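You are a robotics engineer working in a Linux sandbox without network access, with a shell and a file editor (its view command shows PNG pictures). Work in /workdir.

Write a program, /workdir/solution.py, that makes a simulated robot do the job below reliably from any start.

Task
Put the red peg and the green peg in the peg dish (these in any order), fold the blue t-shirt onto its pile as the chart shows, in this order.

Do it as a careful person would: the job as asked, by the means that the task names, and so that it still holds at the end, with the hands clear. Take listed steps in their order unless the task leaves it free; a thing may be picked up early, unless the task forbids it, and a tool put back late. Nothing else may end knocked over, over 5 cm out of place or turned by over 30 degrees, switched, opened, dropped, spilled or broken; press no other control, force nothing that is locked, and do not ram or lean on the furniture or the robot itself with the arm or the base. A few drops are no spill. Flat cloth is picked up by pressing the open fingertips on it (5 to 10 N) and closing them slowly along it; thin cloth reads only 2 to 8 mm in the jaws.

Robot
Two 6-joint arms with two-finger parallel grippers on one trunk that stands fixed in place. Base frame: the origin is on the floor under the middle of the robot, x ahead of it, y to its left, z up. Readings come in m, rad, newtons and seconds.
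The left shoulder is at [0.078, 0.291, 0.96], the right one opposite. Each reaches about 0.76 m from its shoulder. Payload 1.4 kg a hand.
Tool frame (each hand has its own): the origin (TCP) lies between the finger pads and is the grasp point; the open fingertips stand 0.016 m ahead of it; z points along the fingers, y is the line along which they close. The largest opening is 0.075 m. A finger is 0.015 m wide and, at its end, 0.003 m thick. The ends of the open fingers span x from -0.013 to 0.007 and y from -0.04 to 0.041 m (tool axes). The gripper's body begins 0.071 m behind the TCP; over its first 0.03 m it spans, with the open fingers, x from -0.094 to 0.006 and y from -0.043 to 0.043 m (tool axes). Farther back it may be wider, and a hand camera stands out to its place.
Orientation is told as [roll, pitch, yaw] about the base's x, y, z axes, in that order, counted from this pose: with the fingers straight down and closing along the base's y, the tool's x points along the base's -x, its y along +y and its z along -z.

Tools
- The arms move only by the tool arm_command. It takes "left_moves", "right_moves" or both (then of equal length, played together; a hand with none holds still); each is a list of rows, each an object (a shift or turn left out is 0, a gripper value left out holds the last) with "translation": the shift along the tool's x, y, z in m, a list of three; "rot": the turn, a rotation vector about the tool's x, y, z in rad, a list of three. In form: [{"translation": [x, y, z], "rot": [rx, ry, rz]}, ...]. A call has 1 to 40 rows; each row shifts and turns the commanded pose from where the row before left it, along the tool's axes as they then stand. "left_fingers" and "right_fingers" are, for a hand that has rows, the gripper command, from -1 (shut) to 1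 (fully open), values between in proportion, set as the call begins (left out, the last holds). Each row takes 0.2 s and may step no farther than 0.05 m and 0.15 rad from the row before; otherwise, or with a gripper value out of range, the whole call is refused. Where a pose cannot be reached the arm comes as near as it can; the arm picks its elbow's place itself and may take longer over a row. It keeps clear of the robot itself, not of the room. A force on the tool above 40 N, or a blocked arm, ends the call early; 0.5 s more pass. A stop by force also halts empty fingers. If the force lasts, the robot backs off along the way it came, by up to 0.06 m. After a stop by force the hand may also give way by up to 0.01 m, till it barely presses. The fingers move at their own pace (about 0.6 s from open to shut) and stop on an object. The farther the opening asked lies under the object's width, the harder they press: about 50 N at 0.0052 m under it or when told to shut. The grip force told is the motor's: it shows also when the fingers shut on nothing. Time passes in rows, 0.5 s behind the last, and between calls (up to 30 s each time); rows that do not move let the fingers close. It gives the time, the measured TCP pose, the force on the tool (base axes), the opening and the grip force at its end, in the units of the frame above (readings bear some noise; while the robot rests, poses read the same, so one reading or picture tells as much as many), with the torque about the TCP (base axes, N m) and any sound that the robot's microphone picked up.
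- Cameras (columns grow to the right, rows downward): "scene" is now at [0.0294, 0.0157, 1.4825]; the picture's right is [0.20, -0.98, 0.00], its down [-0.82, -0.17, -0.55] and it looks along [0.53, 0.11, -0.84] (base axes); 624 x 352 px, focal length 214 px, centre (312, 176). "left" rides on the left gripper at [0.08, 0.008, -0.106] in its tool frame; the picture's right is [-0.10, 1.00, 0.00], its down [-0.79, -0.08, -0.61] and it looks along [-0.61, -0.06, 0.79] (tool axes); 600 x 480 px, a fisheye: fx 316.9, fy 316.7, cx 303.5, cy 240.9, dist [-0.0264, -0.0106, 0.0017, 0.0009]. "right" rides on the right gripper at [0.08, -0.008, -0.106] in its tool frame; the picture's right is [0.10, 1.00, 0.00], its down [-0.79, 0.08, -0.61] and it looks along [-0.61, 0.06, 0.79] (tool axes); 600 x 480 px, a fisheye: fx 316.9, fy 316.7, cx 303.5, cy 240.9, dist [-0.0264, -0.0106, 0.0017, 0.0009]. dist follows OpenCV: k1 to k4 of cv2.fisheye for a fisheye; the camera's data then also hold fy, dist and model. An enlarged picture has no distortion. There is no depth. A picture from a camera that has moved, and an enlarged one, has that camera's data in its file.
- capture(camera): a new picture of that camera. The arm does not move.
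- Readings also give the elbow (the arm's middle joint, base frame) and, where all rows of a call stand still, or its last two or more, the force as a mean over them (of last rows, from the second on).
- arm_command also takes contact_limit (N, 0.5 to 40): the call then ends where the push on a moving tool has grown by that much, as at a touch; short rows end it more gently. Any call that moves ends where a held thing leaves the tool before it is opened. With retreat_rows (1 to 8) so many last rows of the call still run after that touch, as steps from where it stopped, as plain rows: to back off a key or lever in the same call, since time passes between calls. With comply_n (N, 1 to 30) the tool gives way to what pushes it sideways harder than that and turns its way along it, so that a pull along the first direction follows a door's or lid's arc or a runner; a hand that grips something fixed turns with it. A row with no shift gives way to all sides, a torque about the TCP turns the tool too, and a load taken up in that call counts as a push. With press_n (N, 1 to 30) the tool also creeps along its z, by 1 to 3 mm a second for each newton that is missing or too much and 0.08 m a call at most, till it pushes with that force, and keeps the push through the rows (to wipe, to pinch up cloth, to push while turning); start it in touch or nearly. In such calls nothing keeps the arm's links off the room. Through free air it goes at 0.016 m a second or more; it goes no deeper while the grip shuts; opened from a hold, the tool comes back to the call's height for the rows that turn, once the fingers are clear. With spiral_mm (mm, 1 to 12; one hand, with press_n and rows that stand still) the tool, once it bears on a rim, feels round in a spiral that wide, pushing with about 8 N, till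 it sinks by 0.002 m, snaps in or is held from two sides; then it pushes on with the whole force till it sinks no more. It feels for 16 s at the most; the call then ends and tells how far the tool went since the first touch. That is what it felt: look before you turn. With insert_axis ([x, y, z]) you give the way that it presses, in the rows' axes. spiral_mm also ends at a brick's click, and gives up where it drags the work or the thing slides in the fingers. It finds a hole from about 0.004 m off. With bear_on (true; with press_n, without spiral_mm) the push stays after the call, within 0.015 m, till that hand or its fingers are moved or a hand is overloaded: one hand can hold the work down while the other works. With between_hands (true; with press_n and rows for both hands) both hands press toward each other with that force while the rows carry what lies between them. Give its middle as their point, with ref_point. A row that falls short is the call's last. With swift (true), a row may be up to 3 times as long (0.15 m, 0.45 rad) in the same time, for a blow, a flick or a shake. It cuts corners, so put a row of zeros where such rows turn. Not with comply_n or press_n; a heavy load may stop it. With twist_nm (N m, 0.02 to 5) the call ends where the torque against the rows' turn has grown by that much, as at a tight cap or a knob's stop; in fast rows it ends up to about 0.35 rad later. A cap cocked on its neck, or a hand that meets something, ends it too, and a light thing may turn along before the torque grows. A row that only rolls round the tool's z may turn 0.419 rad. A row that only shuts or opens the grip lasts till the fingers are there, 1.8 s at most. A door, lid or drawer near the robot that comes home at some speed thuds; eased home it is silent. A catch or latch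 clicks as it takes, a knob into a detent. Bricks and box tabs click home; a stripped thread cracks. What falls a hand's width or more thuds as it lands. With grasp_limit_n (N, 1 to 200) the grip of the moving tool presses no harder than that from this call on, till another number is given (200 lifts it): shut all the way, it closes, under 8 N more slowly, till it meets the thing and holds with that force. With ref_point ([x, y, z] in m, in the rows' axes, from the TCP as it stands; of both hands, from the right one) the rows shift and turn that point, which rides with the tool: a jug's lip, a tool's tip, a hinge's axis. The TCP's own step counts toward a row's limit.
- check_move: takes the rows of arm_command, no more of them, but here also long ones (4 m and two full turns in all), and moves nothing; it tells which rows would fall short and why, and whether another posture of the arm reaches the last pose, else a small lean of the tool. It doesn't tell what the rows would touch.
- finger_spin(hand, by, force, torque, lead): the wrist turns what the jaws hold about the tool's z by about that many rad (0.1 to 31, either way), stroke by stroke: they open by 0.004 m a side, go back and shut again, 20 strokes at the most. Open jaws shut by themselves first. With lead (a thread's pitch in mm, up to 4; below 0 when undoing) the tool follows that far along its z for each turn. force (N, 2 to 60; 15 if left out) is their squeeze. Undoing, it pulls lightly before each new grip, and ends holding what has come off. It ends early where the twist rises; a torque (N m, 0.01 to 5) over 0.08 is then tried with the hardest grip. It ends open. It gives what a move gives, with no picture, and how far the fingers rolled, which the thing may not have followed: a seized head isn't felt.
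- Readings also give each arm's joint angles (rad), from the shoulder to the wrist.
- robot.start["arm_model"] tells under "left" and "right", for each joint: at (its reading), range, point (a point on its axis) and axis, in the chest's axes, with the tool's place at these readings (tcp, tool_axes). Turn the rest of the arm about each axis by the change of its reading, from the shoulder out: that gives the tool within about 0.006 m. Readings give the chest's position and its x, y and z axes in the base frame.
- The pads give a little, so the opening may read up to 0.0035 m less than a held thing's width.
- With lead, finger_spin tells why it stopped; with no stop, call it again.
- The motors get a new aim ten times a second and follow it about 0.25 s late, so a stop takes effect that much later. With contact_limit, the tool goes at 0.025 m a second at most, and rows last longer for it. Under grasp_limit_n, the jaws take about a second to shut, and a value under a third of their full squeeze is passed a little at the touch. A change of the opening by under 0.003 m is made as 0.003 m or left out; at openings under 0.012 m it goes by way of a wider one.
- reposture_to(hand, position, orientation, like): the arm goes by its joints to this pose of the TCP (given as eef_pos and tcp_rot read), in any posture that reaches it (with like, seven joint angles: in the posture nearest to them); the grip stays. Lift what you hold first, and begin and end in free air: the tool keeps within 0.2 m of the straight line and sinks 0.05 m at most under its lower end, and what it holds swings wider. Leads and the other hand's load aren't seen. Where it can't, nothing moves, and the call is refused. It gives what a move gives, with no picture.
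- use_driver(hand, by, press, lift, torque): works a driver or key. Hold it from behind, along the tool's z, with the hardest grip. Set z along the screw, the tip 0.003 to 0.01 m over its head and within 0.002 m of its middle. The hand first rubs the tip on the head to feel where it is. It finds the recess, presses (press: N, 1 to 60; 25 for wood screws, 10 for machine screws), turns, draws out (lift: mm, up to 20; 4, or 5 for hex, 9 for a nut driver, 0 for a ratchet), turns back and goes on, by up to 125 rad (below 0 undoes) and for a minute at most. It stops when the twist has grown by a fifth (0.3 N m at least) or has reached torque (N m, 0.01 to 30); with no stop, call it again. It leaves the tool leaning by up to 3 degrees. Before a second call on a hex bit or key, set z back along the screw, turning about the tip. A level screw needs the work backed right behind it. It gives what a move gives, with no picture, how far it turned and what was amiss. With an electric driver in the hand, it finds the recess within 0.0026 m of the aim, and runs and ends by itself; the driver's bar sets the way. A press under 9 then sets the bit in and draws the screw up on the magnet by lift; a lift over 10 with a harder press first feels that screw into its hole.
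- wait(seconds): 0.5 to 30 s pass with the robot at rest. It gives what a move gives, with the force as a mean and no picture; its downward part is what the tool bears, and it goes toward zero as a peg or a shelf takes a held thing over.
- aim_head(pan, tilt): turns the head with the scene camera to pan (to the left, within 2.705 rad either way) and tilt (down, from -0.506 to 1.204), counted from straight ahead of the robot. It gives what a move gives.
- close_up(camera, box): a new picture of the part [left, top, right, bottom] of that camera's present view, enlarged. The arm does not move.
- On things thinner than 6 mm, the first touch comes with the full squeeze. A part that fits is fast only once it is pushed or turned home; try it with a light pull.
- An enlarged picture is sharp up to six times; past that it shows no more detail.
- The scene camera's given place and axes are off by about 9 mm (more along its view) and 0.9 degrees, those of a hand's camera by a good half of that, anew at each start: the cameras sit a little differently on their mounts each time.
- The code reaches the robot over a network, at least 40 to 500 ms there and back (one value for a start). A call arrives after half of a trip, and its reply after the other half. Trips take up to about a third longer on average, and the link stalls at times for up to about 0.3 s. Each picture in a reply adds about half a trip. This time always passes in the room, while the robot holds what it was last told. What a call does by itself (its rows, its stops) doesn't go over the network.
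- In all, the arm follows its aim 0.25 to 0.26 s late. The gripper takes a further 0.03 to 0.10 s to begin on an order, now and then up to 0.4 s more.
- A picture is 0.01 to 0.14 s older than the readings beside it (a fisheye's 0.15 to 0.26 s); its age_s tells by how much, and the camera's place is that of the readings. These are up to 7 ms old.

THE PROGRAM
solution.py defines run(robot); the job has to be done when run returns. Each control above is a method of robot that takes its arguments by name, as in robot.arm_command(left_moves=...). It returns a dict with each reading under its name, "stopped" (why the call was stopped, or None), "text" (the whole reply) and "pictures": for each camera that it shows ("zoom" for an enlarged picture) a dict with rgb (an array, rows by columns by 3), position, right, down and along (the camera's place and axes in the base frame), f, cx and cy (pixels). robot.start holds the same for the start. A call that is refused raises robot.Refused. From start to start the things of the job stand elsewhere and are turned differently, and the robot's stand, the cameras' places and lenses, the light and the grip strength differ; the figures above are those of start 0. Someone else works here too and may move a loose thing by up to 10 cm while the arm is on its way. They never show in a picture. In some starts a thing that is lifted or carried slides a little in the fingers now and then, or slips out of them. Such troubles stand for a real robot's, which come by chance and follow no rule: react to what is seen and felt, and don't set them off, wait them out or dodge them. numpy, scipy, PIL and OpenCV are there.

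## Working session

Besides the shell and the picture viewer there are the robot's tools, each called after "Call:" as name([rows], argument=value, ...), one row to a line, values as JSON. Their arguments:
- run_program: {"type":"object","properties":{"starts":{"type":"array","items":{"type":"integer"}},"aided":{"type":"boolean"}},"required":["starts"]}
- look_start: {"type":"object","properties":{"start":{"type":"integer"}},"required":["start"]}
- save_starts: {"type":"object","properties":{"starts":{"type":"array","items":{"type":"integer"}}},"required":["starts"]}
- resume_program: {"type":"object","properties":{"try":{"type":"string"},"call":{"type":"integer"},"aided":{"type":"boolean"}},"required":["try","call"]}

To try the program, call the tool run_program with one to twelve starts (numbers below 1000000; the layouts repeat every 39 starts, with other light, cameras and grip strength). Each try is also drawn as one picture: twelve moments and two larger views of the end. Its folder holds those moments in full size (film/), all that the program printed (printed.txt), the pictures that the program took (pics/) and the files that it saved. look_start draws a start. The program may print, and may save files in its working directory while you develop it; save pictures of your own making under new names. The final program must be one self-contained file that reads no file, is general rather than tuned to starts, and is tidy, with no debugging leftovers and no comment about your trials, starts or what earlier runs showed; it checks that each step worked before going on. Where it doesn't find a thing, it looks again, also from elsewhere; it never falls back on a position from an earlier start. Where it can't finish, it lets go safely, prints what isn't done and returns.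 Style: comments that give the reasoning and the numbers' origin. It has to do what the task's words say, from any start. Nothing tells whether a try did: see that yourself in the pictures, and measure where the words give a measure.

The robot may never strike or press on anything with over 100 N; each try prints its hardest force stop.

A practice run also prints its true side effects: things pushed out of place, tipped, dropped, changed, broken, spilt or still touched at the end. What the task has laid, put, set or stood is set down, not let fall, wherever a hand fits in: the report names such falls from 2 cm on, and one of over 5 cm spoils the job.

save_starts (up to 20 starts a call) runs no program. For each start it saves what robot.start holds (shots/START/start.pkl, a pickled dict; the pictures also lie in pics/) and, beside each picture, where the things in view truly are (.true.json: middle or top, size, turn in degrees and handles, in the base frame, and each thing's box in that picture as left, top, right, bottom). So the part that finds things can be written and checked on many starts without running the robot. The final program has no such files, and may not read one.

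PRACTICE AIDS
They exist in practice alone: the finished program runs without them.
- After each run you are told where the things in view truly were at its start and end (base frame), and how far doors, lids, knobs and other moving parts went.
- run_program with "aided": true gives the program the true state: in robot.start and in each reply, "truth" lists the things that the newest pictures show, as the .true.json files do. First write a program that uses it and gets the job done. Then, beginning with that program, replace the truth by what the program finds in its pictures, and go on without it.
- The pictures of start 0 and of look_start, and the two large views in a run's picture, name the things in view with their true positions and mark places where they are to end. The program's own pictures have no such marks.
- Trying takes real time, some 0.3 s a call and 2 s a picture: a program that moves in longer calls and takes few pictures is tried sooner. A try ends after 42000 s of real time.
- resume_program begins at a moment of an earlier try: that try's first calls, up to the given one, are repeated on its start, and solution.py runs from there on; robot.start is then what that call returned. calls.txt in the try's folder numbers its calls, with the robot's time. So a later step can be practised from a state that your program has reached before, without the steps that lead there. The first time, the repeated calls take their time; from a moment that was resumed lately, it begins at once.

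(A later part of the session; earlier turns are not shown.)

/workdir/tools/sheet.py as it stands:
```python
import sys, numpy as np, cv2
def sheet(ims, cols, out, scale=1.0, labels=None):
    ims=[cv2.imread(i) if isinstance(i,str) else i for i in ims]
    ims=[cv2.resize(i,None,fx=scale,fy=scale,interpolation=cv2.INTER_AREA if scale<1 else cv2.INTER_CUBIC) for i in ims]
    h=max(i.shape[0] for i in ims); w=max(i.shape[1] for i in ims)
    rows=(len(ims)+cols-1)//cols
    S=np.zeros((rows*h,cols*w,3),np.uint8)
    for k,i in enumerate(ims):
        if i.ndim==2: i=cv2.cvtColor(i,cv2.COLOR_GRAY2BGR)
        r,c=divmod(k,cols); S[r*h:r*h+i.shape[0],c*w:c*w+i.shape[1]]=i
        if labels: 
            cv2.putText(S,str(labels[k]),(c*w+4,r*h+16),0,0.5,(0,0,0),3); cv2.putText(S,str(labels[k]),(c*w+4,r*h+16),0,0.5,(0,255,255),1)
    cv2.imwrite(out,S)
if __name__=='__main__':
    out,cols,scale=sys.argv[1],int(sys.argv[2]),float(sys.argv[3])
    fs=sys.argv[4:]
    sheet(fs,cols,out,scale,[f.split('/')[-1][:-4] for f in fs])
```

View /workdir/view/a.png

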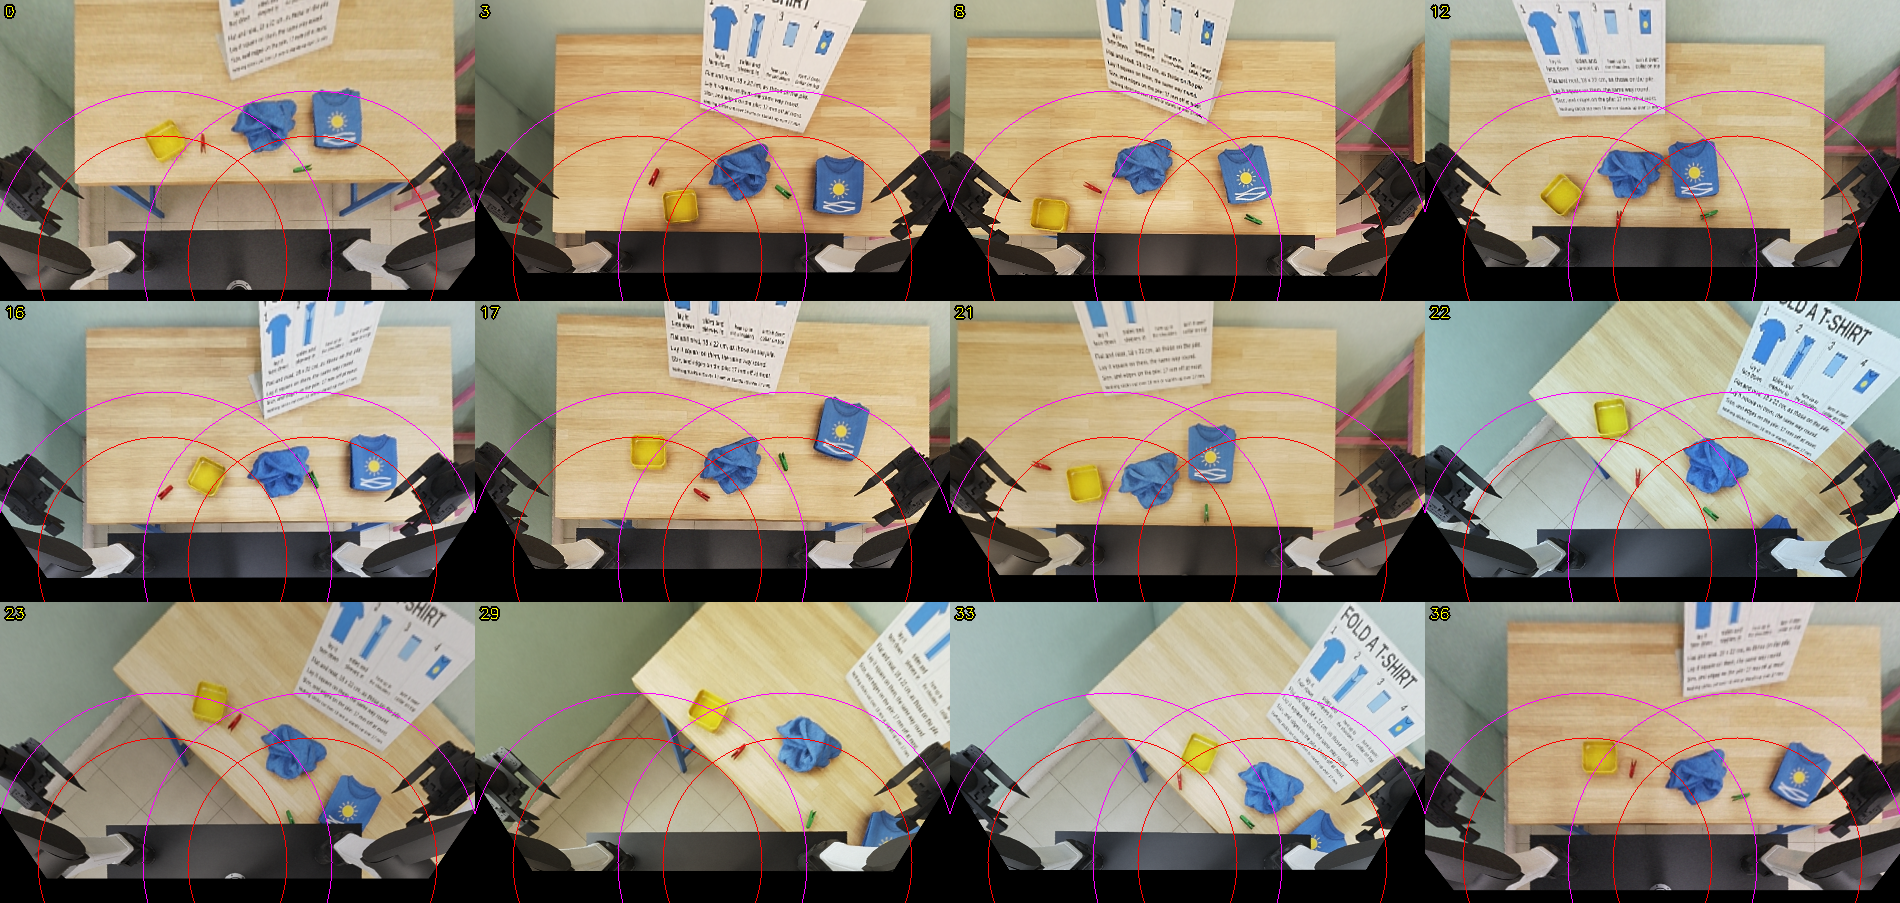

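View /workdir/view/b.png

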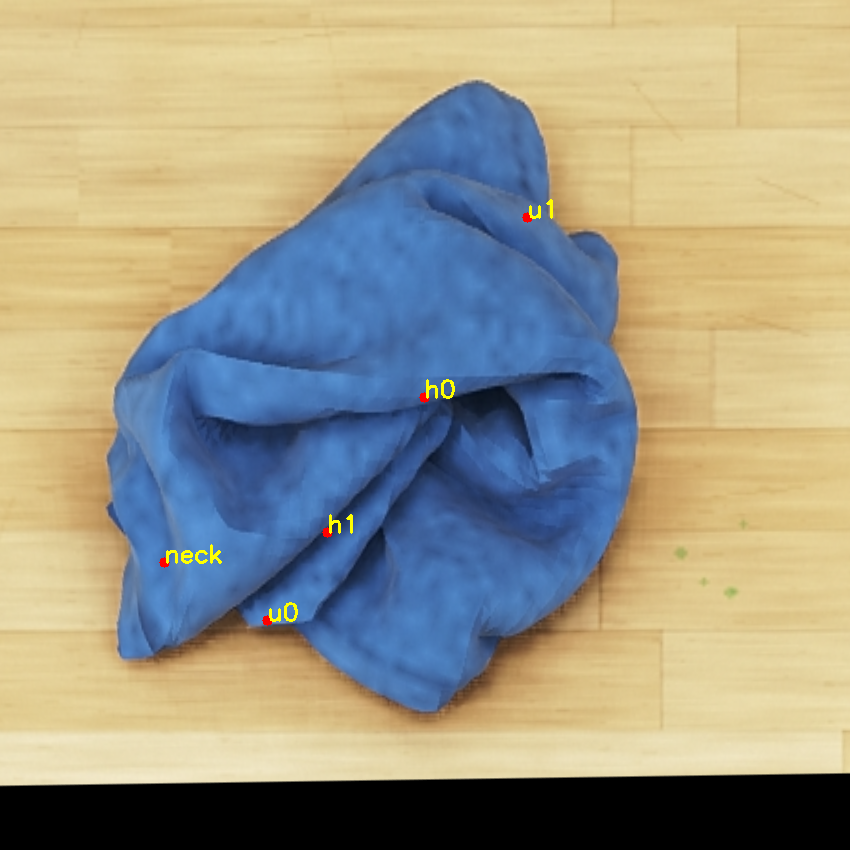

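Call:
run_program(starts=[2,4,5,6,8,25], aided=true)

```text
start 2: the program ran to its end; ended at 57 s after 37 calls; force stops 1, the hardest at 40 N; side effects: none; picture: runs/006_start2/film.png
truly, at the start (base frame, m): peg middle [0.312, 0.27, 0.748], turned -15.0 degrees; peg dish top [0.48, 0.43, 0.744], turned -90.0 degrees; peg middle [0.446, -0.081, 0.748], turned 12.0 degrees; blue t-shirt middle [0.461, 0.1, 0.766], its own corners (two of the hem, then the upper outer ends) [[0.479, 0.093, 0.741], [0.446, 0.151, 0.741], [0.424, 0.187, 0.745], [0.526, 0.025, 0.741]], the middle of its top edge [0.463, 0.215, 0.741], 24% lying open; folded blue t-shirt middle [0.463, -0.336, 0.771], turned -86.0 degrees; folded blue t-shirt middle [0.476, -0.341, 0.75], turned -88.0 degrees; peg dish middle [0.48, 0.43, 0.755], turned -90.0 degrees
truly, at the end (base frame, m): peg middle [0.312, 0.27, 0.748], turned -15.0 degrees; peg dish top [0.48, 0.43, 0.744], turned -90.0 degrees; peg middle [0.443, -0.08, 0.748], turned 15.0 degrees; blue t-shirt middle [0.456, 0.022, 0.751], its own corners (two of the hem, then the upper outer ends) [[0.309, -0.092, 0.754], [0.284, 0.135, 0.756], [0.577, 0.184, 0.746], [0.538, -0.072, 0.741]], the middle of its top edge [0.612, 0.036, 0.742], 58% lying open; folded blue t-shirt middle [0.463, -0.336, 0.771], turned -86.0 degrees; folded blue t-shirt middle [0.476, -0.341, 0.75], turned -88.0 degrees; peg dish middle [0.48, 0.43, 0.755], turned -90.0 degrees

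start 4: the program ran to its end; ended at 47 s after 33 calls; force stops 0; side effects: none; picture: runs/006_start4/film.png
truly, at the start (base frame, m): peg middle [0.376, 0.173, 0.748], turned 27.0 degrees; peg dish top [0.446, 0.405, 0.744], turned -170.0 degrees; peg middle [0.345, -0.433, 0.748], turned 60.0 degrees; blue t-shirt middle [0.47, -0.047, 0.766], its own corners (two of the hem, then the upper outer ends) [[0.489, -0.051, 0.741], [0.447, 0.001, 0.741], [0.42, 0.034, 0.745], [0.546, -0.11, 0.741]], the middle of its top edge [0.453, 0.067, 0.741], 24% lying open; folded blue t-shirt middle [0.541, -0.366, 0.771], turned -101.0 degrees; folded blue t-shirt middle [0.549, -0.379, 0.75], turned -104.0 degrees; peg dish middle [0.446, 0.405, 0.755], turned -170.0 degrees
truly, at the end (base frame, m): peg middle [0.373, 0.18, 0.748], turned 41.0 degrees; peg dish top [0.446, 0.405, 0.744], turned -170.0 degrees; peg middle [0.345, -0.433, 0.748], turned 60.0 degrees; blue t-shirt middle [0.435, 0.276, 0.766], its own corners (two of the hem, then the upper outer ends) [[0.36, 0.244, 0.744], [0.414, 0.283, 0.744], [0.475, 0.351, 0.778], [0.444, 0.299, 0.748]], the middle of its top edge [0.333, 0.276, 0.755], 21% lying open; peg dish middle [0.446, 0.405, 0.755], turned -170.0 degrees; folded blue t-shirt middle [0.541, -0.366, 0.771], turned -101.0 degrees; folded blue t-shirt middle [0.549, -0.379, 0.75], turned -104.0 degrees

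start 5: the program ran to its end; ended at 39 s after 30 calls; force stops 0; side effects: none; picture: runs/006_start5/film.png
truly, at the start (base frame, m): peg middle [0.301, 0.33, 0.748], turned -173.0 degrees; peg dish top [0.48, 0.43, 0.744], turned -90.0 degrees; peg middle [0.287, -0.029, 0.748], turned -13.0 degrees; blue t-shirt middle [0.441, 0.107, 0.766], its own corners (two of the hem, then the upper outer ends) [[0.457, 0.097, 0.741], [0.435, 0.16, 0.741], [0.421, 0.2, 0.745], [0.491, 0.022, 0.741]], the middle of its top edge [0.463, 0.22, 0.741], 24% lying open; peg dish middle [0.48, 0.43, 0.755], turned -90.0 degrees; folded blue t-shirt middle [0.473, -0.338, 0.771], turned -71.0 degrees; folded blue t-shirt middle [0.486, -0.339, 0.75], turned -73.0 degrees
truly, at the end (base frame, m): peg middle [0.301, 0.33, 0.748], turned -173.0 degrees; peg dish top [0.48, 0.43, 0.744], turned -90.0 degrees; peg middle [0.268, -0.028, 0.748], turned -16.0 degrees; blue t-shirt middle [0.368, 0.039, 0.749], its own corners (two of the hem, then the upper outer ends) [[0.264, -0.223, 0.742], [0.523, -0.106, 0.742], [0.48, 0.233, 0.743], [0.464, 0.045, 0.753]], the middle of its top edge [0.295, 0.23, 0.753], 63% lying open; folded blue t-shirt middle [0.473, -0.338, 0.771], turned -71.0 degrees; peg dish middle [0.48, 0.43, 0.755], turned -90.0 degrees; folded blue t-shirt middle [0.486, -0.339, 0.75], turned -73.0 degrees

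start 6: the program ran to its end; ended at 52 s after 28 calls; force stops 0; side effects: none; picture: runs/006_start6/film.png
truly, at the start (base frame, m): peg middle [0.386, 0.258, 0.748], turned -33.0 degrees; peg dish top [0.37, 0.458, 0.744], turned 1.0 degrees; peg middle [0.338, -0.443, 0.748], turned -161.0 degrees; blue t-shirt middle [0.542, 0.009, 0.766], its own corners (two of the hem, then the upper outer ends) [[0.561, 0.01, 0.741], [0.507, 0.049, 0.741], [0.472, 0.073, 0.745], [0.633, -0.031, 0.741]], the middle of its top edge [0.495, 0.114, 0.741], 24% lying open; peg dish middle [0.37, 0.458, 0.755], turned 1.0 degrees; folded blue t-shirt middle [0.638, -0.372, 0.771], turned -78.0 degrees; folded blue t-shirt middle [0.651, -0.371, 0.75], turned -80.0 degrees
truly, at the end (base frame, m): peg middle [0.386, 0.258, 0.748], turned -33.0 degrees; peg dish top [0.37, 0.458, 0.744], turned 1.0 degrees; peg middle [0.338, -0.443, 0.748], turned -161.0 degrees; blue t-shirt middle [0.382, 0.002, 0.748], its own corners (two of the hem, then the upper outer ends) [[0.449, 0.091, 0.746], [0.286, 0.1, 0.754], [0.433, -0.141, 0.753], [0.559, -0.097, 0.745]], the middle of its top edge [0.31, -0.17, 0.742], 54% lying open; peg dish middle [0.37, 0.458, 0.755], turned 1.0 degrees

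start 8: the program ran to its end; ended at 50 s after 38 calls; force stops 1, the hardest at 40 N; side effects: none; picture: runs/006_start8/film.png
truly, at the start (base frame, m): peg middle [0.364, 0.373, 0.748], turned -116.0 degrees; peg dish top [0.251, 0.532, 0.744], turned -97.0 degrees; peg middle [0.243, -0.265, 0.748], turned -115.0 degrees; blue t-shirt middle [0.454, 0.163, 0.766], its own corners (two of the hem, then the upper outer ends) [[0.472, 0.156, 0.741], [0.438, 0.214, 0.741], [0.416, 0.25, 0.745], [0.521, 0.09, 0.741]], the middle of its top edge [0.453, 0.278, 0.741], 24% lying open; folded blue t-shirt middle [0.417, -0.224, 0.771], turned -77.0 degrees; folded blue t-shirt middle [0.431, -0.223, 0.75], turned -80.0 degrees; peg dish middle [0.251, 0.532, 0.755], turned -97.0 degrees
truly, at the end (base frame, m): peg middle [0.364, 0.373, 0.748], turned -116.0 degrees; peg dish top [0.251, 0.532, 0.744], turned -97.0 degrees; peg middle [0.243, -0.265, 0.748], turned -115.0 degrees; blue t-shirt middle [0.398, 0.102, 0.756], its own corners (two of the hem, then the upper outer ends) [[0.334, 0.088, 0.742], [0.349, 0.056, 0.781], [0.469, 0.204, 0.741], [0.546, 0.166, 0.754]], the middle of its top edge [0.311, 0.215, 0.756], 35% lying open; peg dish middle [0.251, 0.532, 0.755], turned -97.0 degrees; folded blue t-shirt middle [0.417, -0.224, 0.771], turned -77.0 degrees; folded blue t-shirt middle [0.431, -0.223, 0.75], turned -80.0 degrees

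start 25: the program ran to its end; ended at 60 s after 41 calls; force stops 1, the hardest at 40 N; side effects: none; picture: runs/006_start25/film.png
truly, at the start (base frame, m): peg middle [0.303, 0.389, 0.748], turned -30.0 degrees; peg dish top [0.43, 0.43, 0.744], turned -90.0 degrees; peg middle [0.252, -0.04, 0.748], turned 113.0 degrees; blue t-shirt middle [0.444, 0.131, 0.766], its own corners (two of the hem, then the upper outer ends) [[0.461, 0.121, 0.741], [0.437, 0.184, 0.741], [0.422, 0.223, 0.745], [0.497, 0.047, 0.741]], the middle of its top edge [0.464, 0.244, 0.741], 24% lying open; peg dish middle [0.43, 0.43, 0.755], turned -90.0 degrees; folded blue t-shirt middle [0.479, -0.333, 0.771], turned -83.0 degrees
truly, at the end (base frame, m): peg middle [0.303, 0.389, 0.748], turned -30.0 degrees; peg dish top [0.43, 0.43, 0.744], turned -90.0 degrees; peg middle [0.249, -0.04, 0.748], turned 107.0 degrees; blue t-shirt middle [0.372, 0.039, 0.748], its own corners (two of the hem, then the upper outer ends) [[0.564, -0.124, 0.754], [0.581, 0.176, 0.753], [0.285, 0.22, 0.741], [0.275, -0.172, 0.75]], the middle of its top edge [0.265, 0.048, 0.742], 75% lying open; peg dish middle [0.43, 0.43, 0.755], turned -90.0 degrees; folded blue t-shirt middle [0.479, -0.333, 0.771], turned -83.0 degrees; folded blue t-shirt middle [0.492, -0.335, 0.75], turned -86.0 degrees
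```

```bash
cd /workdir; cut -c1-260 runs/006_start2/log.txt
```

```text
t=1.9 rows 6 real 5.8  None
   left p=[0.1995 0.4525 1.0006] err=[-0.5  2.5  0.6] rerr=[0.1 0.6 0.2] F=[1.3, 0.4, 1.3] T=[-0.01, 0.09, 0.04] w=0.0749 gf=0.1
   right p=[ 0.2005 -0.4506  0.9998] err=[ 0.5 -0.6 -0.2] rerr=[-0.1  1.   0.6] F=[0.4, 0.3, 0.1] T=[-0.01, 0.02, 0.04] w=0.0749 gf=0.0
   shirt {'centre': [0.461, 0.1, 0.766], 'corners': [[0.497, 0.209, 0.748], [0.35, 0.137, 0.745], [0.397, 0.022, 0.771], [0.558, 0.007, 0.747]], 'top_z': 0.813, 'own_corners': [[0.479, 0.093, 0.741], [0.446, 0.151, 0.741], [0.424, 0.187, 0.745], [0.526, 0.025,
area 0.034988
pinch left [0.424 0.187] [ 0.8415 -0.5402]
pinch right [0.526 0.025] [-0.0809  0.9967]
t=6.2 rows 7 real 7.2 {'swift': True} 0.06666666666666665
   left p=[0.4317 0.1791 0.8611] err=[-1.5 -0.1  4.5] rerr=[-0.3 -0.8 -0.2] F=[-4.4, 2.3, 0.0] T=[-0.02, -0.08, -0.05] w=0.0399 gf=0.1
   right p=[0.5181 0.038  0.8625] err=[0.7 1.7 5.1] rerr=[ 1.  -0.2 -0.3] F=[-4.6, -4.7, -0.4] T=[0.07, -0.04, 0.03] w=0.0399 gf=0.2
t=7.6 rows 3 real 37.3  None
   left p=[0.4364 0.1781 0.7652] err=[ 3.2 -1.1 12.6] rerr=[-0.4 -0.9 -0.1] F=[-1.1, 0.1, 4.0] T=[-0.01, -0.01, 0.01] w=0.0399 gf=0.0
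   right p=[0.5207 0.0414 0.764 ] err=[ 3.3  5.1 10.6] rerr=[ 1.2 -0.5 -0.4] F=[-2.6, -3.4, 1.4] T=[0.01, 0.04, 0.0] w=0.0399 gf=0.0
t=9.0 rows 3 real 64.2 {'press_n': 7} None
   left p=[0.4367 0.1787 0.7641] err=[ 3.5 -0.5 11.5] rerr=[-0.4 -0.9 -0.1] F=[-1.1, -0.3, 5.8] T=[-0.02, -0.04, -0.01] w=0.0399 gf=0.0
   right p=[0.5246 0.0431 0.7591] err=[7.2 6.8 5.7] rerr=[ 1.4 -0.9 -0.1] F=[-4.1, -2.8, 2.5] T=[0.01, 0.0, -0.01] w=0.0399 gf=0.1
   shirt {'centre': [0.464, 0.102, 0.759], 'corners': [[0.485, 0.223, 0.742], [0.421, 0.239, 0.744], [0.395, 0.029, 0.769], [0.565, 0.008, 0.752]], 'top_z': 0.806, 'own_corners': [[0.479, 0.093, 0.741], [0.446, 0.151, 0.741], [0.427, 0.188, 0.741], [0.537, 0.0
   shirt {'centre': [0.464, 0.102, 0.759], 'corners': [[0.485, 0.223, 0.742], [0.421, 0.239, 0.744], [0.395, 0.029, 0.769], [0.565, 0.008, 0.752]], 'top_z': 0.806, 'own_corners': [[0.479, 0.093, 0.741], [0.446, 0.151, 0.741], [0.427, 0.188, 0.741], [0.537, 0.0
t=15.8 rows 3 real 246.5 {'press_n': 7} -1
   left p=[0.4428 0.1763 0.7618] err=[ 6.1 -2.4 -2.3] rerr=[-0.7 -1.4  0.1] F=[-1.4, 0.3, 8.8] T=[0.02, 0.07, -0.01] w=0.003 gf=9.2
   right p=[0.5515 0.0576 0.7565] err=[26.9 14.5 -2.6] rerr=[ 1.9 -3.4  0.2] F=[-4.3, -3.1, 7.8] T=[-0.01, 0.0, -0.01] w=0.0046 gf=51.8
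   shirt {'centre': [0.467, 0.106, 0.759], 'corners': [[0.484, 0.228, 0.742], [0.35, 0.137, 0.745], [0.395, 0.028, 0.768], [0.59, 0.036, 0.753]], 'top_z': 0.805, 'own_corners': [[0.479, 0.093, 0.741], [0.444, 0.151, 0.741], [0.426, 0.188, 0.74], [0.563, 0.054,
   shirt {'centre': [0.467, 0.106, 0.759], 'corners': [[0.484, 0.228, 0.742], [0.35, 0.137, 0.745], [0.395, 0.028, 0.768], [0.59, 0.036, 0.753]], 'top_z': 0.805, 'own_corners': [[0.479, 0.093, 0.741], [0.444, 0.151, 0.741], [0.426, 0.188, 0.74], [0.563, 0.054,
t=20.7 rows 18 real 126.7  None
   left p=[0.5105 0.1327 1.2066] err=[ 10.5 -12.3 -43.4] rerr=[ 1.1  4.9 -1.8] F=[0.5, -1.0, -1.7] T=[0.0, 0.08, -0.01] w=0.003 gf=9.3
   right p=[ 0.5218 -0.0884  1.2056] err=[ 21.8  16.6 -44.4] rerr=[-3.   6.3  1.3] F=[-1.5, -0.3, -2.4] T=[0.0, 0.02, -0.01] w=0.0046 gf=51.6
   shirt {'centre': [0.526, 0.02, 1.066], 'corners': [[0.57, 0.158, 1.051], [0.481, 0.145, 0.994], [0.473, -0.14, 0.942], [0.542, -0.136, 0.922]], 'top_z': 1.232, 'own_corners': [[0.473, -0.14, 0.942], [0.486, 0.063, 0.842], [0.512, 0.163, 0.994], [0.547, -0.0
t=21.9 rows 1 real 22.1  None
   left p=[0.5089 0.1464 1.2157] err=[  8.9 -23.6 -34.3] rerr=[ 0.3  4.  -4.1] F=[3.2, -5.0, 3.2] T=[0.1, 0.07, 0.0] w=0.003 gf=10.1
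   right p=[ 0.5196 -0.0956  1.2138] err=[ 19.6  34.4 -36.2] rerr=[-1.8  5.4  3.4] F=[2.3, 5.6, 3.0] T=[0.03, 0.07, -0.04] w=0.0046 gf=52.1
spread 0.3 0.242
   shirt {'centre': [0.522, 0.022, 1.077], 'corners': [[0.484, 0.147, 1.001], [0.475, -0.155, 0.942], [0.558, -0.11, 1.213], [0.576, 0.159, 1.053]], 'top_z': 1.24, 'own_corners': [[0.452, -0.12, 0.949], [0.47, 0.062, 0.856], [0.514, 0.167, 1.001], [0.544, -0.0
   shirt {'centre': [0.523, 0.022, 1.077], 'corners': [[0.513, 0.166, 1.001], [0.452, -0.119, 0.949], [0.558, -0.11, 1.213], [0.577, 0.159, 1.054]], 'top_z': 1.24, 'own_corners': [[0.452, -0.119, 0.949], [0.469, 0.058, 0.856], [0.513, 0.166, 1.001], [0.544, -0
t=26.5 rows 17 real 89.6  None
   left p=[0.2797 0.1283 0.7701] err=[ -0.3 -12.7  -9.9] rerr=[-3.   0.9 -0.9] F=[0.2, -2.5, 1.8] T=[0.0, 0.02, -0.12] w=0.003 gf=10.4
   right p=[ 0.2833 -0.0958  0.7752] err=[ 3.3  5.2 -4.8] rerr=[ 1.   1.5 -0.6] F=[0.5, 2.5, 1.6] T=[0.02, 0.0, -0.03] w=0.0046 gf=52.4
t=28.7 rows 5 real 45.9  0.6
   left p=[0.2701 0.1429 0.8591] err=[ -9.9   1.9 -20.9] rerr=[ 0.6  3.6 -0.4] F=[0.9, -0.8, -1.0] T=[-0.12, -0.04, -0.03] w=0.0604 gf=0.0
   right p=[ 0.2718 -0.108   0.8632] err=[ -8.2  -7.  -16.8] rerr=[-3.   5.9 -0.2] F=[0.1, -0.2, -1.9] T=[0.1, 0.0, -0.01] w=0.0594 gf=0.0
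t=30.2 rows 4 real 4.2 {'swift': True} None
   left p=[0.2017 0.4526 0.9859] err=[  1.7   2.6 -14.1] rerr=[2.3 1.6 0.1] F=[-0.4, -2.6, -1.0] T=[0.11, 0.0, 0.05] w=0.0604 gf=0.0
   right p=[ 0.2071 -0.4529  1.0098] err=[ 7.1 -2.9  9.8] rerr=[-4.4  4.  -0.2] F=[-1.2, 3.2, -2.7] T=[-0.09, -0.05, -0.05] w=0.0594 gf=0.1
   shirt {'centre': [0.377, 0.005, 0.751], 'corners': [[0.29, 0.15, 0.753], [0.248, -0.132, 0.747], [0.479, -0.194, 0.745], [0.586, 0.072, 0.742]], 'top_z': 0.789, 'own_corners': [[0.478, -0.155, 0.743], [0.588, 0.041, 0.743], [0.417, 0.163, 0.741], [0.284, -0
area 0.0764
pinch left [0.588 0.041] [-0.9966 -0.0824]
pinch right [ 0.478 -0.155] [-0.2965  0.955 ]
t=33.1 rows 8 real 6.6 {'swift': True} -0.19999999999999996
   left p=[0.5728 0.0512 0.8327] err=[ -1.6   2.3 -24.5] rerr=[0.7 0.5 0.6] F=[-7.2, 2.3, -0.4] T=[0.01, -0.1, 0.04] w=0.0304 gf=0.0
   right p=[ 0.4694 -0.1584  0.8355] err=[ -3.5 -14.4 -21.1] rerr=[-3.6  2.9 -0.6] F=[-6.1, -3.4, -0.4] T=[0.0, -0.06, 0.0] w=0.0294 gf=0.2
t=34.4 rows 3 real 13.1  None
   left p=[0.5746 0.0508 0.7665] err=[ 0.2  1.9 13.3] rerr=[ 0.1 -0.3  0.7] F=[3.9, -0.1, 1.3] T=[0.07, 0.01, 0.0] w=0.0304 gf=0.2
   right p=[ 0.4667 -0.1596  0.7611] err=[ -6.2 -15.6   8.5] rerr=[-3.6  2.7 -0.6] F=[0.7, -0.6, -1.4] T=[0.03, -0.03, 0.02] w=0.0294 gf=0.0
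   !! stops so far: 1, the hardest at 40 N
   !! stopped in row 3 (left hand): the force on the tool passed its limit at 40 N (the readings are from after the stop); the commanded pose is now the measured one
t=35.7 rows 3 real 22.3 {'press_n': 7} None
   left p=[0.5749 0.0481 0.766 ] err=[ 0.3 -2.7 -0.5] rerr=[-0.  -0.2 -0.2] F=[-4.2, 2.6, 0.8] T=[-0.02, -0.04, -0.08] w=0.0304 gf=0.1
   right p=[ 0.4673 -0.1599  0.7596] err=[ 0.6 -0.3 -1.5] rerr=[ 0.  -0.1  0. ] F=[-0.4, -0.8, 2.6] T=[0.03, 0.04, 0.0] w=0.0294 gf=0.1
   !! stops so far: 1, the hardest at 40 N
   shirt {'centre': [0.377, 0.005, 0.751], 'corners': [[0.29, 0.15, 0.753], [0.249, -0.132, 0.747], [0.481, -0.202, 0.745], [0.588, 0.071, 0.742]], 'top_z': 0.789, 'own_corners': [[0.482, -0.158, 0.744], [0.591, 0.039, 0.742], [0.417, 0.163, 0.741], [0.284, -0
   shirt {'centre': [0.377, 0.005, 0.751], 'corners': [[0.29, 0.15, 0.753], [0.249, -0.132, 0.747], [0.481, -0.202, 0.745], [0.588, 0.071, 0.742]], 'top_z': 0.789, 'own_corners': [[0.482, -0.158, 0.744], [0.591, 0.039, 0.742], [0.417, 0.163, 0.741], [0.284, -0
t=42.4 rows 3 real 130.9 {'press_n': 7} -1
   left p=[0.5956 0.0223 0.764 ] err=[ 20.7 -25.8  -2. ] rerr=[-2.1 -3.2  0.1] F=[-6.0, 2.8, 7.0] T=[0.06, 0.0, -0.06] w=0.0033 gf=13.9
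   right p=[ 0.4683 -0.1594  0.758 ] err=[ 1.   0.5 -1.6] rerr=[ 0.3 -0.3 -0.1] F=[-2.1, -1.0, 8.5] T=[-0.03, 0.03, -0.01] w=0.003 gf=23.1
   !! stops so far: 1, the hardest at 40 N
   shirt {'centre': [0.395, 0.002, 0.751], 'corners': [[0.312, 0.151, 0.751], [0.26, -0.128, 0.747], [0.508, -0.171, 0.746], [0.604, 0.028, 0.741]], 'top_z': 0.789, 'own_corners': [[0.484, -0.156, 0.742], [0.61, 0.018, 0.741], [0.428, 0.159, 0.741], [0.297, -0
   shirt {'centre': [0.395, 0.002, 0.751], 'corners': [[0.312, 0.151, 0.751], [0.26, -0.128, 0.747], [0.508, -0.171, 0.746], [0.604, 0.028, 0.741]], 'top_z': 0.789, 'own_corners': [[0.484, -0.156, 0.742], [0.61, 0.018, 0.741], [0.428, 0.159, 0.741], [0.297, -0
t=47.1 rows 17 real 68.0  None
   left p=[0.5175 0.1026 1.2045] err=[ 17.5 -17.4 -45.5] rerr=[ 2.6  5.8 -0.3] F=[-2.7, 1.4, -3.3] T=[-0.05, -0.04, -0.04] w=0.003 gf=11.7
   right p=[ 0.5074 -0.0753  1.2052] err=[  7.4   4.7 -44.8] rerr=[-1.3  3.4  0.9] F=[-0.9, -1.7, -3.4] T=[0.01, 0.01, 0.05] w=0.003 gf=21.6
   !! stops so far: 1, the hardest at 40 N
   shirt {'centre': [0.535, -0.002, 0.996], 'corners': [[0.55, 0.125, 0.861], [0.442, -0.042, 0.885], [0.541, -0.093, 1.194], [0.579, 0.106, 0.856]], 'top_z': 1.229, 'own_corners': [[0.53, -0.073, 1.209], [0.552, 0.11, 1.18], [0.571, 0.114, 0.855], [0.453, -0.
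t=48.2 rows 1 real 14.2  None
   left p=[0.5173 0.1252 1.2129] err=[ 17.3 -19.8 -37.1] rerr=[2.3 5.  0.1] F=[0.6, -1.2, -0.5] T=[-0.03, 0.02, 0.02] w=0.003 gf=12.6
   right p=[ 0.5062 -0.1     1.2162] err=[  6.2   5.  -33.8] rerr=[-0.8  2.2  0. ] F=[2.4, 2.3, 1.8] T=[-0.04, 0.04, -0.01] w=0.003 gf=21.5
   !! stops so far: 1, the hardest at 40 N
spread 0.25 0.2252
   shirt {'centre': [0.527, -0.014, 1.009], 'corners': [[0.495, 0.132, 0.875], [0.443, -0.114, 0.895], [0.558, -0.104, 0.874], [0.558, 0.117, 1.192]], 'top_z': 1.242, 'own_corners': [[0.528, -0.097, 1.221], [0.551, 0.125, 1.187], [0.518, 0.134, 0.867], [0.453,
   shirt {'centre': [0.526, -0.015, 1.009], 'corners': [[0.512, 0.132, 0.873], [0.453, -0.131, 0.896], [0.539, -0.114, 1.206], [0.558, 0.117, 1.192]], 'top_z': 1.242, 'own_corners': [[0.528, -0.097, 1.221], [0.551, 0.125, 1.187], [0.535, 0.129, 0.866], [0.461,
t=53.0 rows 17 real 71.0  None
   left p=[0.2705 0.1281 0.769 ] err=[ -9.5  -4.5 -11. ] rerr=[ 1.7  3.  -0.3] F=[2.9, -1.1, 0.2] T=[0.02, 0.03, -0.08] w=0.003 gf=11.5
   right p=[ 0.2882 -0.0909  0.7656] err=[  8.2   1.7 -14.4] rerr=[ 0.4 -0.7  0.6] F=[0.0, -1.1, 2.1] T=[0.0, -0.04, 0.05] w=0.003 gf=21.7
   !! right hand out of reach, approached as far as the arm can: row 17 (row 17: the arm would meet the robot's body; short by 0.004 m and 0.0 rad)
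   !! stops so far: 1, the hardest at 40 N
t=55.1 rows 5 real 25.8  0.6
   left p=[0.2679 0.132  0.8601] err=[-12.1  -0.6 -19.9] rerr=[ 2.9  4.6 -0.3] F=[1.4, -0.5, -1.8] T=[-0.05, -0.07, -0.08] w=0.0597 gf=0.2
   right p=[ 0.2811 -0.0971  0.8536] err=[  1.1  -4.5 -26.4] rerr=[-0.8  1.   0.2] F=[-0.1, -0.3, -2.3] T=[0.07, -0.03, 0.05] w=0.0601 gf=0.0
   !! stops so far: 1, the hardest at 40 N
t=56.5 rows 4 real 3.3 {'swift': True} None
   left p=[0.1981 0.4449 1.0006] err=[-1.9 -5.1  0.6] rerr=[ 3.2  3.9 -0.2] F=[-1.8, -2.2, -3.0] T=[0.08, -0.06, 0.09] w=0.0597 gf=0.0
   right p=[ 0.2047 -0.4541  0.9828] err=[  4.7  -4.1 -17.2] rerr=[-1.   0.7  0.1] F=[-1.2, 3.4, -2.0] T=[-0.1, -0.04, -0.05] w=0.0601 gf=0.1
   !! stops so far: 1, the hardest at 40 N
   shirt {'centre': [0.456, 0.022, 0.751], 'corners': [[0.568, 0.191, 0.748], [0.254, 0.138, 0.744], [0.29, -0.129, 0.747], [0.635, -0.033, 0.756]], 'top_z': 0.787, 'own_corners': [[0.309, -0.092, 0.754], [0.284, 0.135, 0.756], [0.577, 0.184, 0.746], [0.538, -
area 0.08234
```

```bash
cd /workdir; python3 tools/sheet.py view/a.png 4 0.78 $(for s in 2 25 5 6; do ls runs/006_start$s/pics/*zoom.png | tail -n +2; done); python3 tools/sheet.py view/b.png 4 0.7 $(for s in 2 25 ; do ls runs/006_start$s/pics/*{left,right}.png | grep -v 000_ | sort; done); grep -h -A3 "press_n': 7} -1" runs/006_start*/log.txt | grep -v shirt | cut -c1-200
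```

```text
t=15.8 rows 3 real 246.5 {'press_n': 7} -1
   left p=[0.4428 0.1763 0.7618] err=[ 6.1 -2.4 -2.3] rerr=[-0.7 -1.4  0.1] F=[-1.4, 0.3, 8.8] T=[0.02, 0.07, -0.01] w=0.003 gf=9.2
   right p=[0.5515 0.0576 0.7565] err=[26.9 14.5 -2.6] rerr=[ 1.9 -3.4  0.2] F=[-4.3, -3.1, 7.8] T=[-0.01, 0.0, -0.01] w=0.0046 gf=51.8
--
t=42.4 rows 3 real 130.9 {'press_n': 7} -1
   left p=[0.5956 0.0223 0.764 ] err=[ 20.7 -25.8  -2. ] rerr=[-2.1 -3.2  0.1] F=[-6.0, 2.8, 7.0] T=[0.06, 0.0, -0.06] w=0.0033 gf=13.9
   right p=[ 0.4683 -0.1594  0.758 ] err=[ 1.   0.5 -1.6] rerr=[ 0.3 -0.3 -0.1] F=[-2.1, -1.0, 8.5] T=[-0.03, 0.03, -0.01] w=0.003 gf=23.1
   !! stops so far: 1, the hardest at 40 N
--
t=14.8 rows 3 real 194.1 {'press_n': 7} -1
   left p=[0.4488 0.2609 0.7561] err=[ 3.  -6.2  0.2] rerr=[-1.5 -0.7 -0.6] F=[-2.0, 0.2, 8.9] T=[-0.07, 0.01, 0.0] w=0.0019 gf=59.6
   right p=[0.5374 0.0469 0.7635] err=[13.9 11.8 -0.1] rerr=[ 1.7 -1.8  0.4] F=[-1.3, -1.0, 6.7] T=[-0.02, 0.05, -0.02] w=0.0022 gf=54.6
--
t=40.9 rows 3 real 163.2 {'press_n': 7} -1
   left p=[0.4328 0.1585 0.7587] err=[ 0.  -0.2 -1. ] rerr=[0. 0. 0.] F=[-4.2, 1.9, 9.5] T=[-0.05, -0.06, -0.03] w=0.0038 gf=17.1
   right p=[ 0.3162 -0.1136  0.759 ] err=[ 3.1  2.1 -1.6] rerr=[ 0.7 -0.6  0.2] F=[-1.2, -0.8, 8.5] T=[-0.06, 0.01, 0.03] w=0.0019 gf=58.9
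   !! stops so far: 1, the hardest at 40 N
--
t=14.8 rows 3 real 225.0 {'press_n': 7} -1
   left p=[0.4395 0.0281 0.7611] err=[ 2.  -0.7 -1.7] rerr=[-0.  -0.6 -0.2] F=[-2.4, 2.3, 8.7] T=[-0.04, 0.03, -0.01] w=0.0028 gf=14.9
t=19.9 rows 22 real 114.9  None
--
t=29.9 rows 3 real 36.9 {'press_n': 7} -1
   right p=[ 0.2713 -0.262   0.8311] err=[ 0.4 -2.3 -9.2] rerr=[-0.1  0.1  0.4] F=[-0.6, 0.3, 1.9] T=[0.05, 0.07, -0.06] w=0.0 gf=40.6
t=35.5 rows 24 real 93.1  None
--
t=9.7 rows 3 real 53.6 {'press_n': 7} -1
   left p=[0.4462 0.2403 0.7566] err=[-0.2 -1.9  0.1] rerr=[-0.8  0.2 -0.1] F=[-2.5, -0.2, 6.3] T=[-0.04, 0.0, -0.01] w=0.0014 gf=56.4
t=14.2 rows 19 real 111.8  None
--
t=25.0 rows 3 real 60.9 {'press_n': 7} -1
   right p=[ 0.4785 -0.1014  0.7613] err=[-0.5  2.4 -1.4] rerr=[0.7 0.4 0.2] F=[-4.8, -1.9, 7.4] T=[0.03, 0.01, 0.0] w=0.0023 gf=56.6
t=28.5 rows 14 real 71.6  None
--
t=15.4 rows 3 real 184.6 {'press_n': 7} -1
   left p=[0.4437 0.0066 0.7572] err=[ 3.6 -0.3 -0.5] rerr=[ 0.1 -0.9 -0.1] F=[-1.4, 1.7, 9.4] T=[0.05, -0.03, 0.02] w=0.0037 gf=11.9
t=20.3 rows 19 real 91.0  None
--
t=37.6 rows 3 real 162.0 {'press_n': 7} -1
   right p=[ 0.4118 -0.0087  0.7604] err=[ 1.9  2.8 -0.8] rerr=[ 0.6 -0.4  0.1] F=[-2.9, -1.7, 9.4] T=[0.03, -0.03, -0.03] w=0.0033 gf=19.5
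t=41.5 rows 14 real 65.7  None
--
t=12.8 rows 3 real 152.8 {'press_n': 7} -1
   left p=[0.4304 0.296  0.7562] err=[ 3.8 -2.  -0.9] rerr=[-0.1 -1.1 -0.3] F=[-2.2, -0.3, 8.9] T=[-0.04, -0.03, 0.01] w=0.0019 gf=59.2
   right p=[0.3717 0.2178 0.7657] err=[13.4 19.9  0.1] rerr=[ 2.7 -1.9 -0.1] F=[-3.6, -4.9, 7.4] T=[-0.02, -0.01, -0.03] w=0.0046 gf=36.2
--
t=38.1 rows 3 real 51.6 {'press_n': 7} -1
   left p=[0.3239 0.1375 0.755 ] err=[ 1.5 -0.3 -0.2] rerr=[-0.1 -0.6 -0.3] F=[-2.0, 1.2, 9.5] T=[-0.02, -0.05, -0.01] w=0.0 gf=45.9
   right p=[ 0.333  -0.0417  0.7571] err=[ 0.3  1.4 -3.3] rerr=[ 0.6 -0.1  0.3] F=[-1.1, -0.7, 8.4] T=[0.05, -0.07, -0.01] w=0.0 gf=41.4
```

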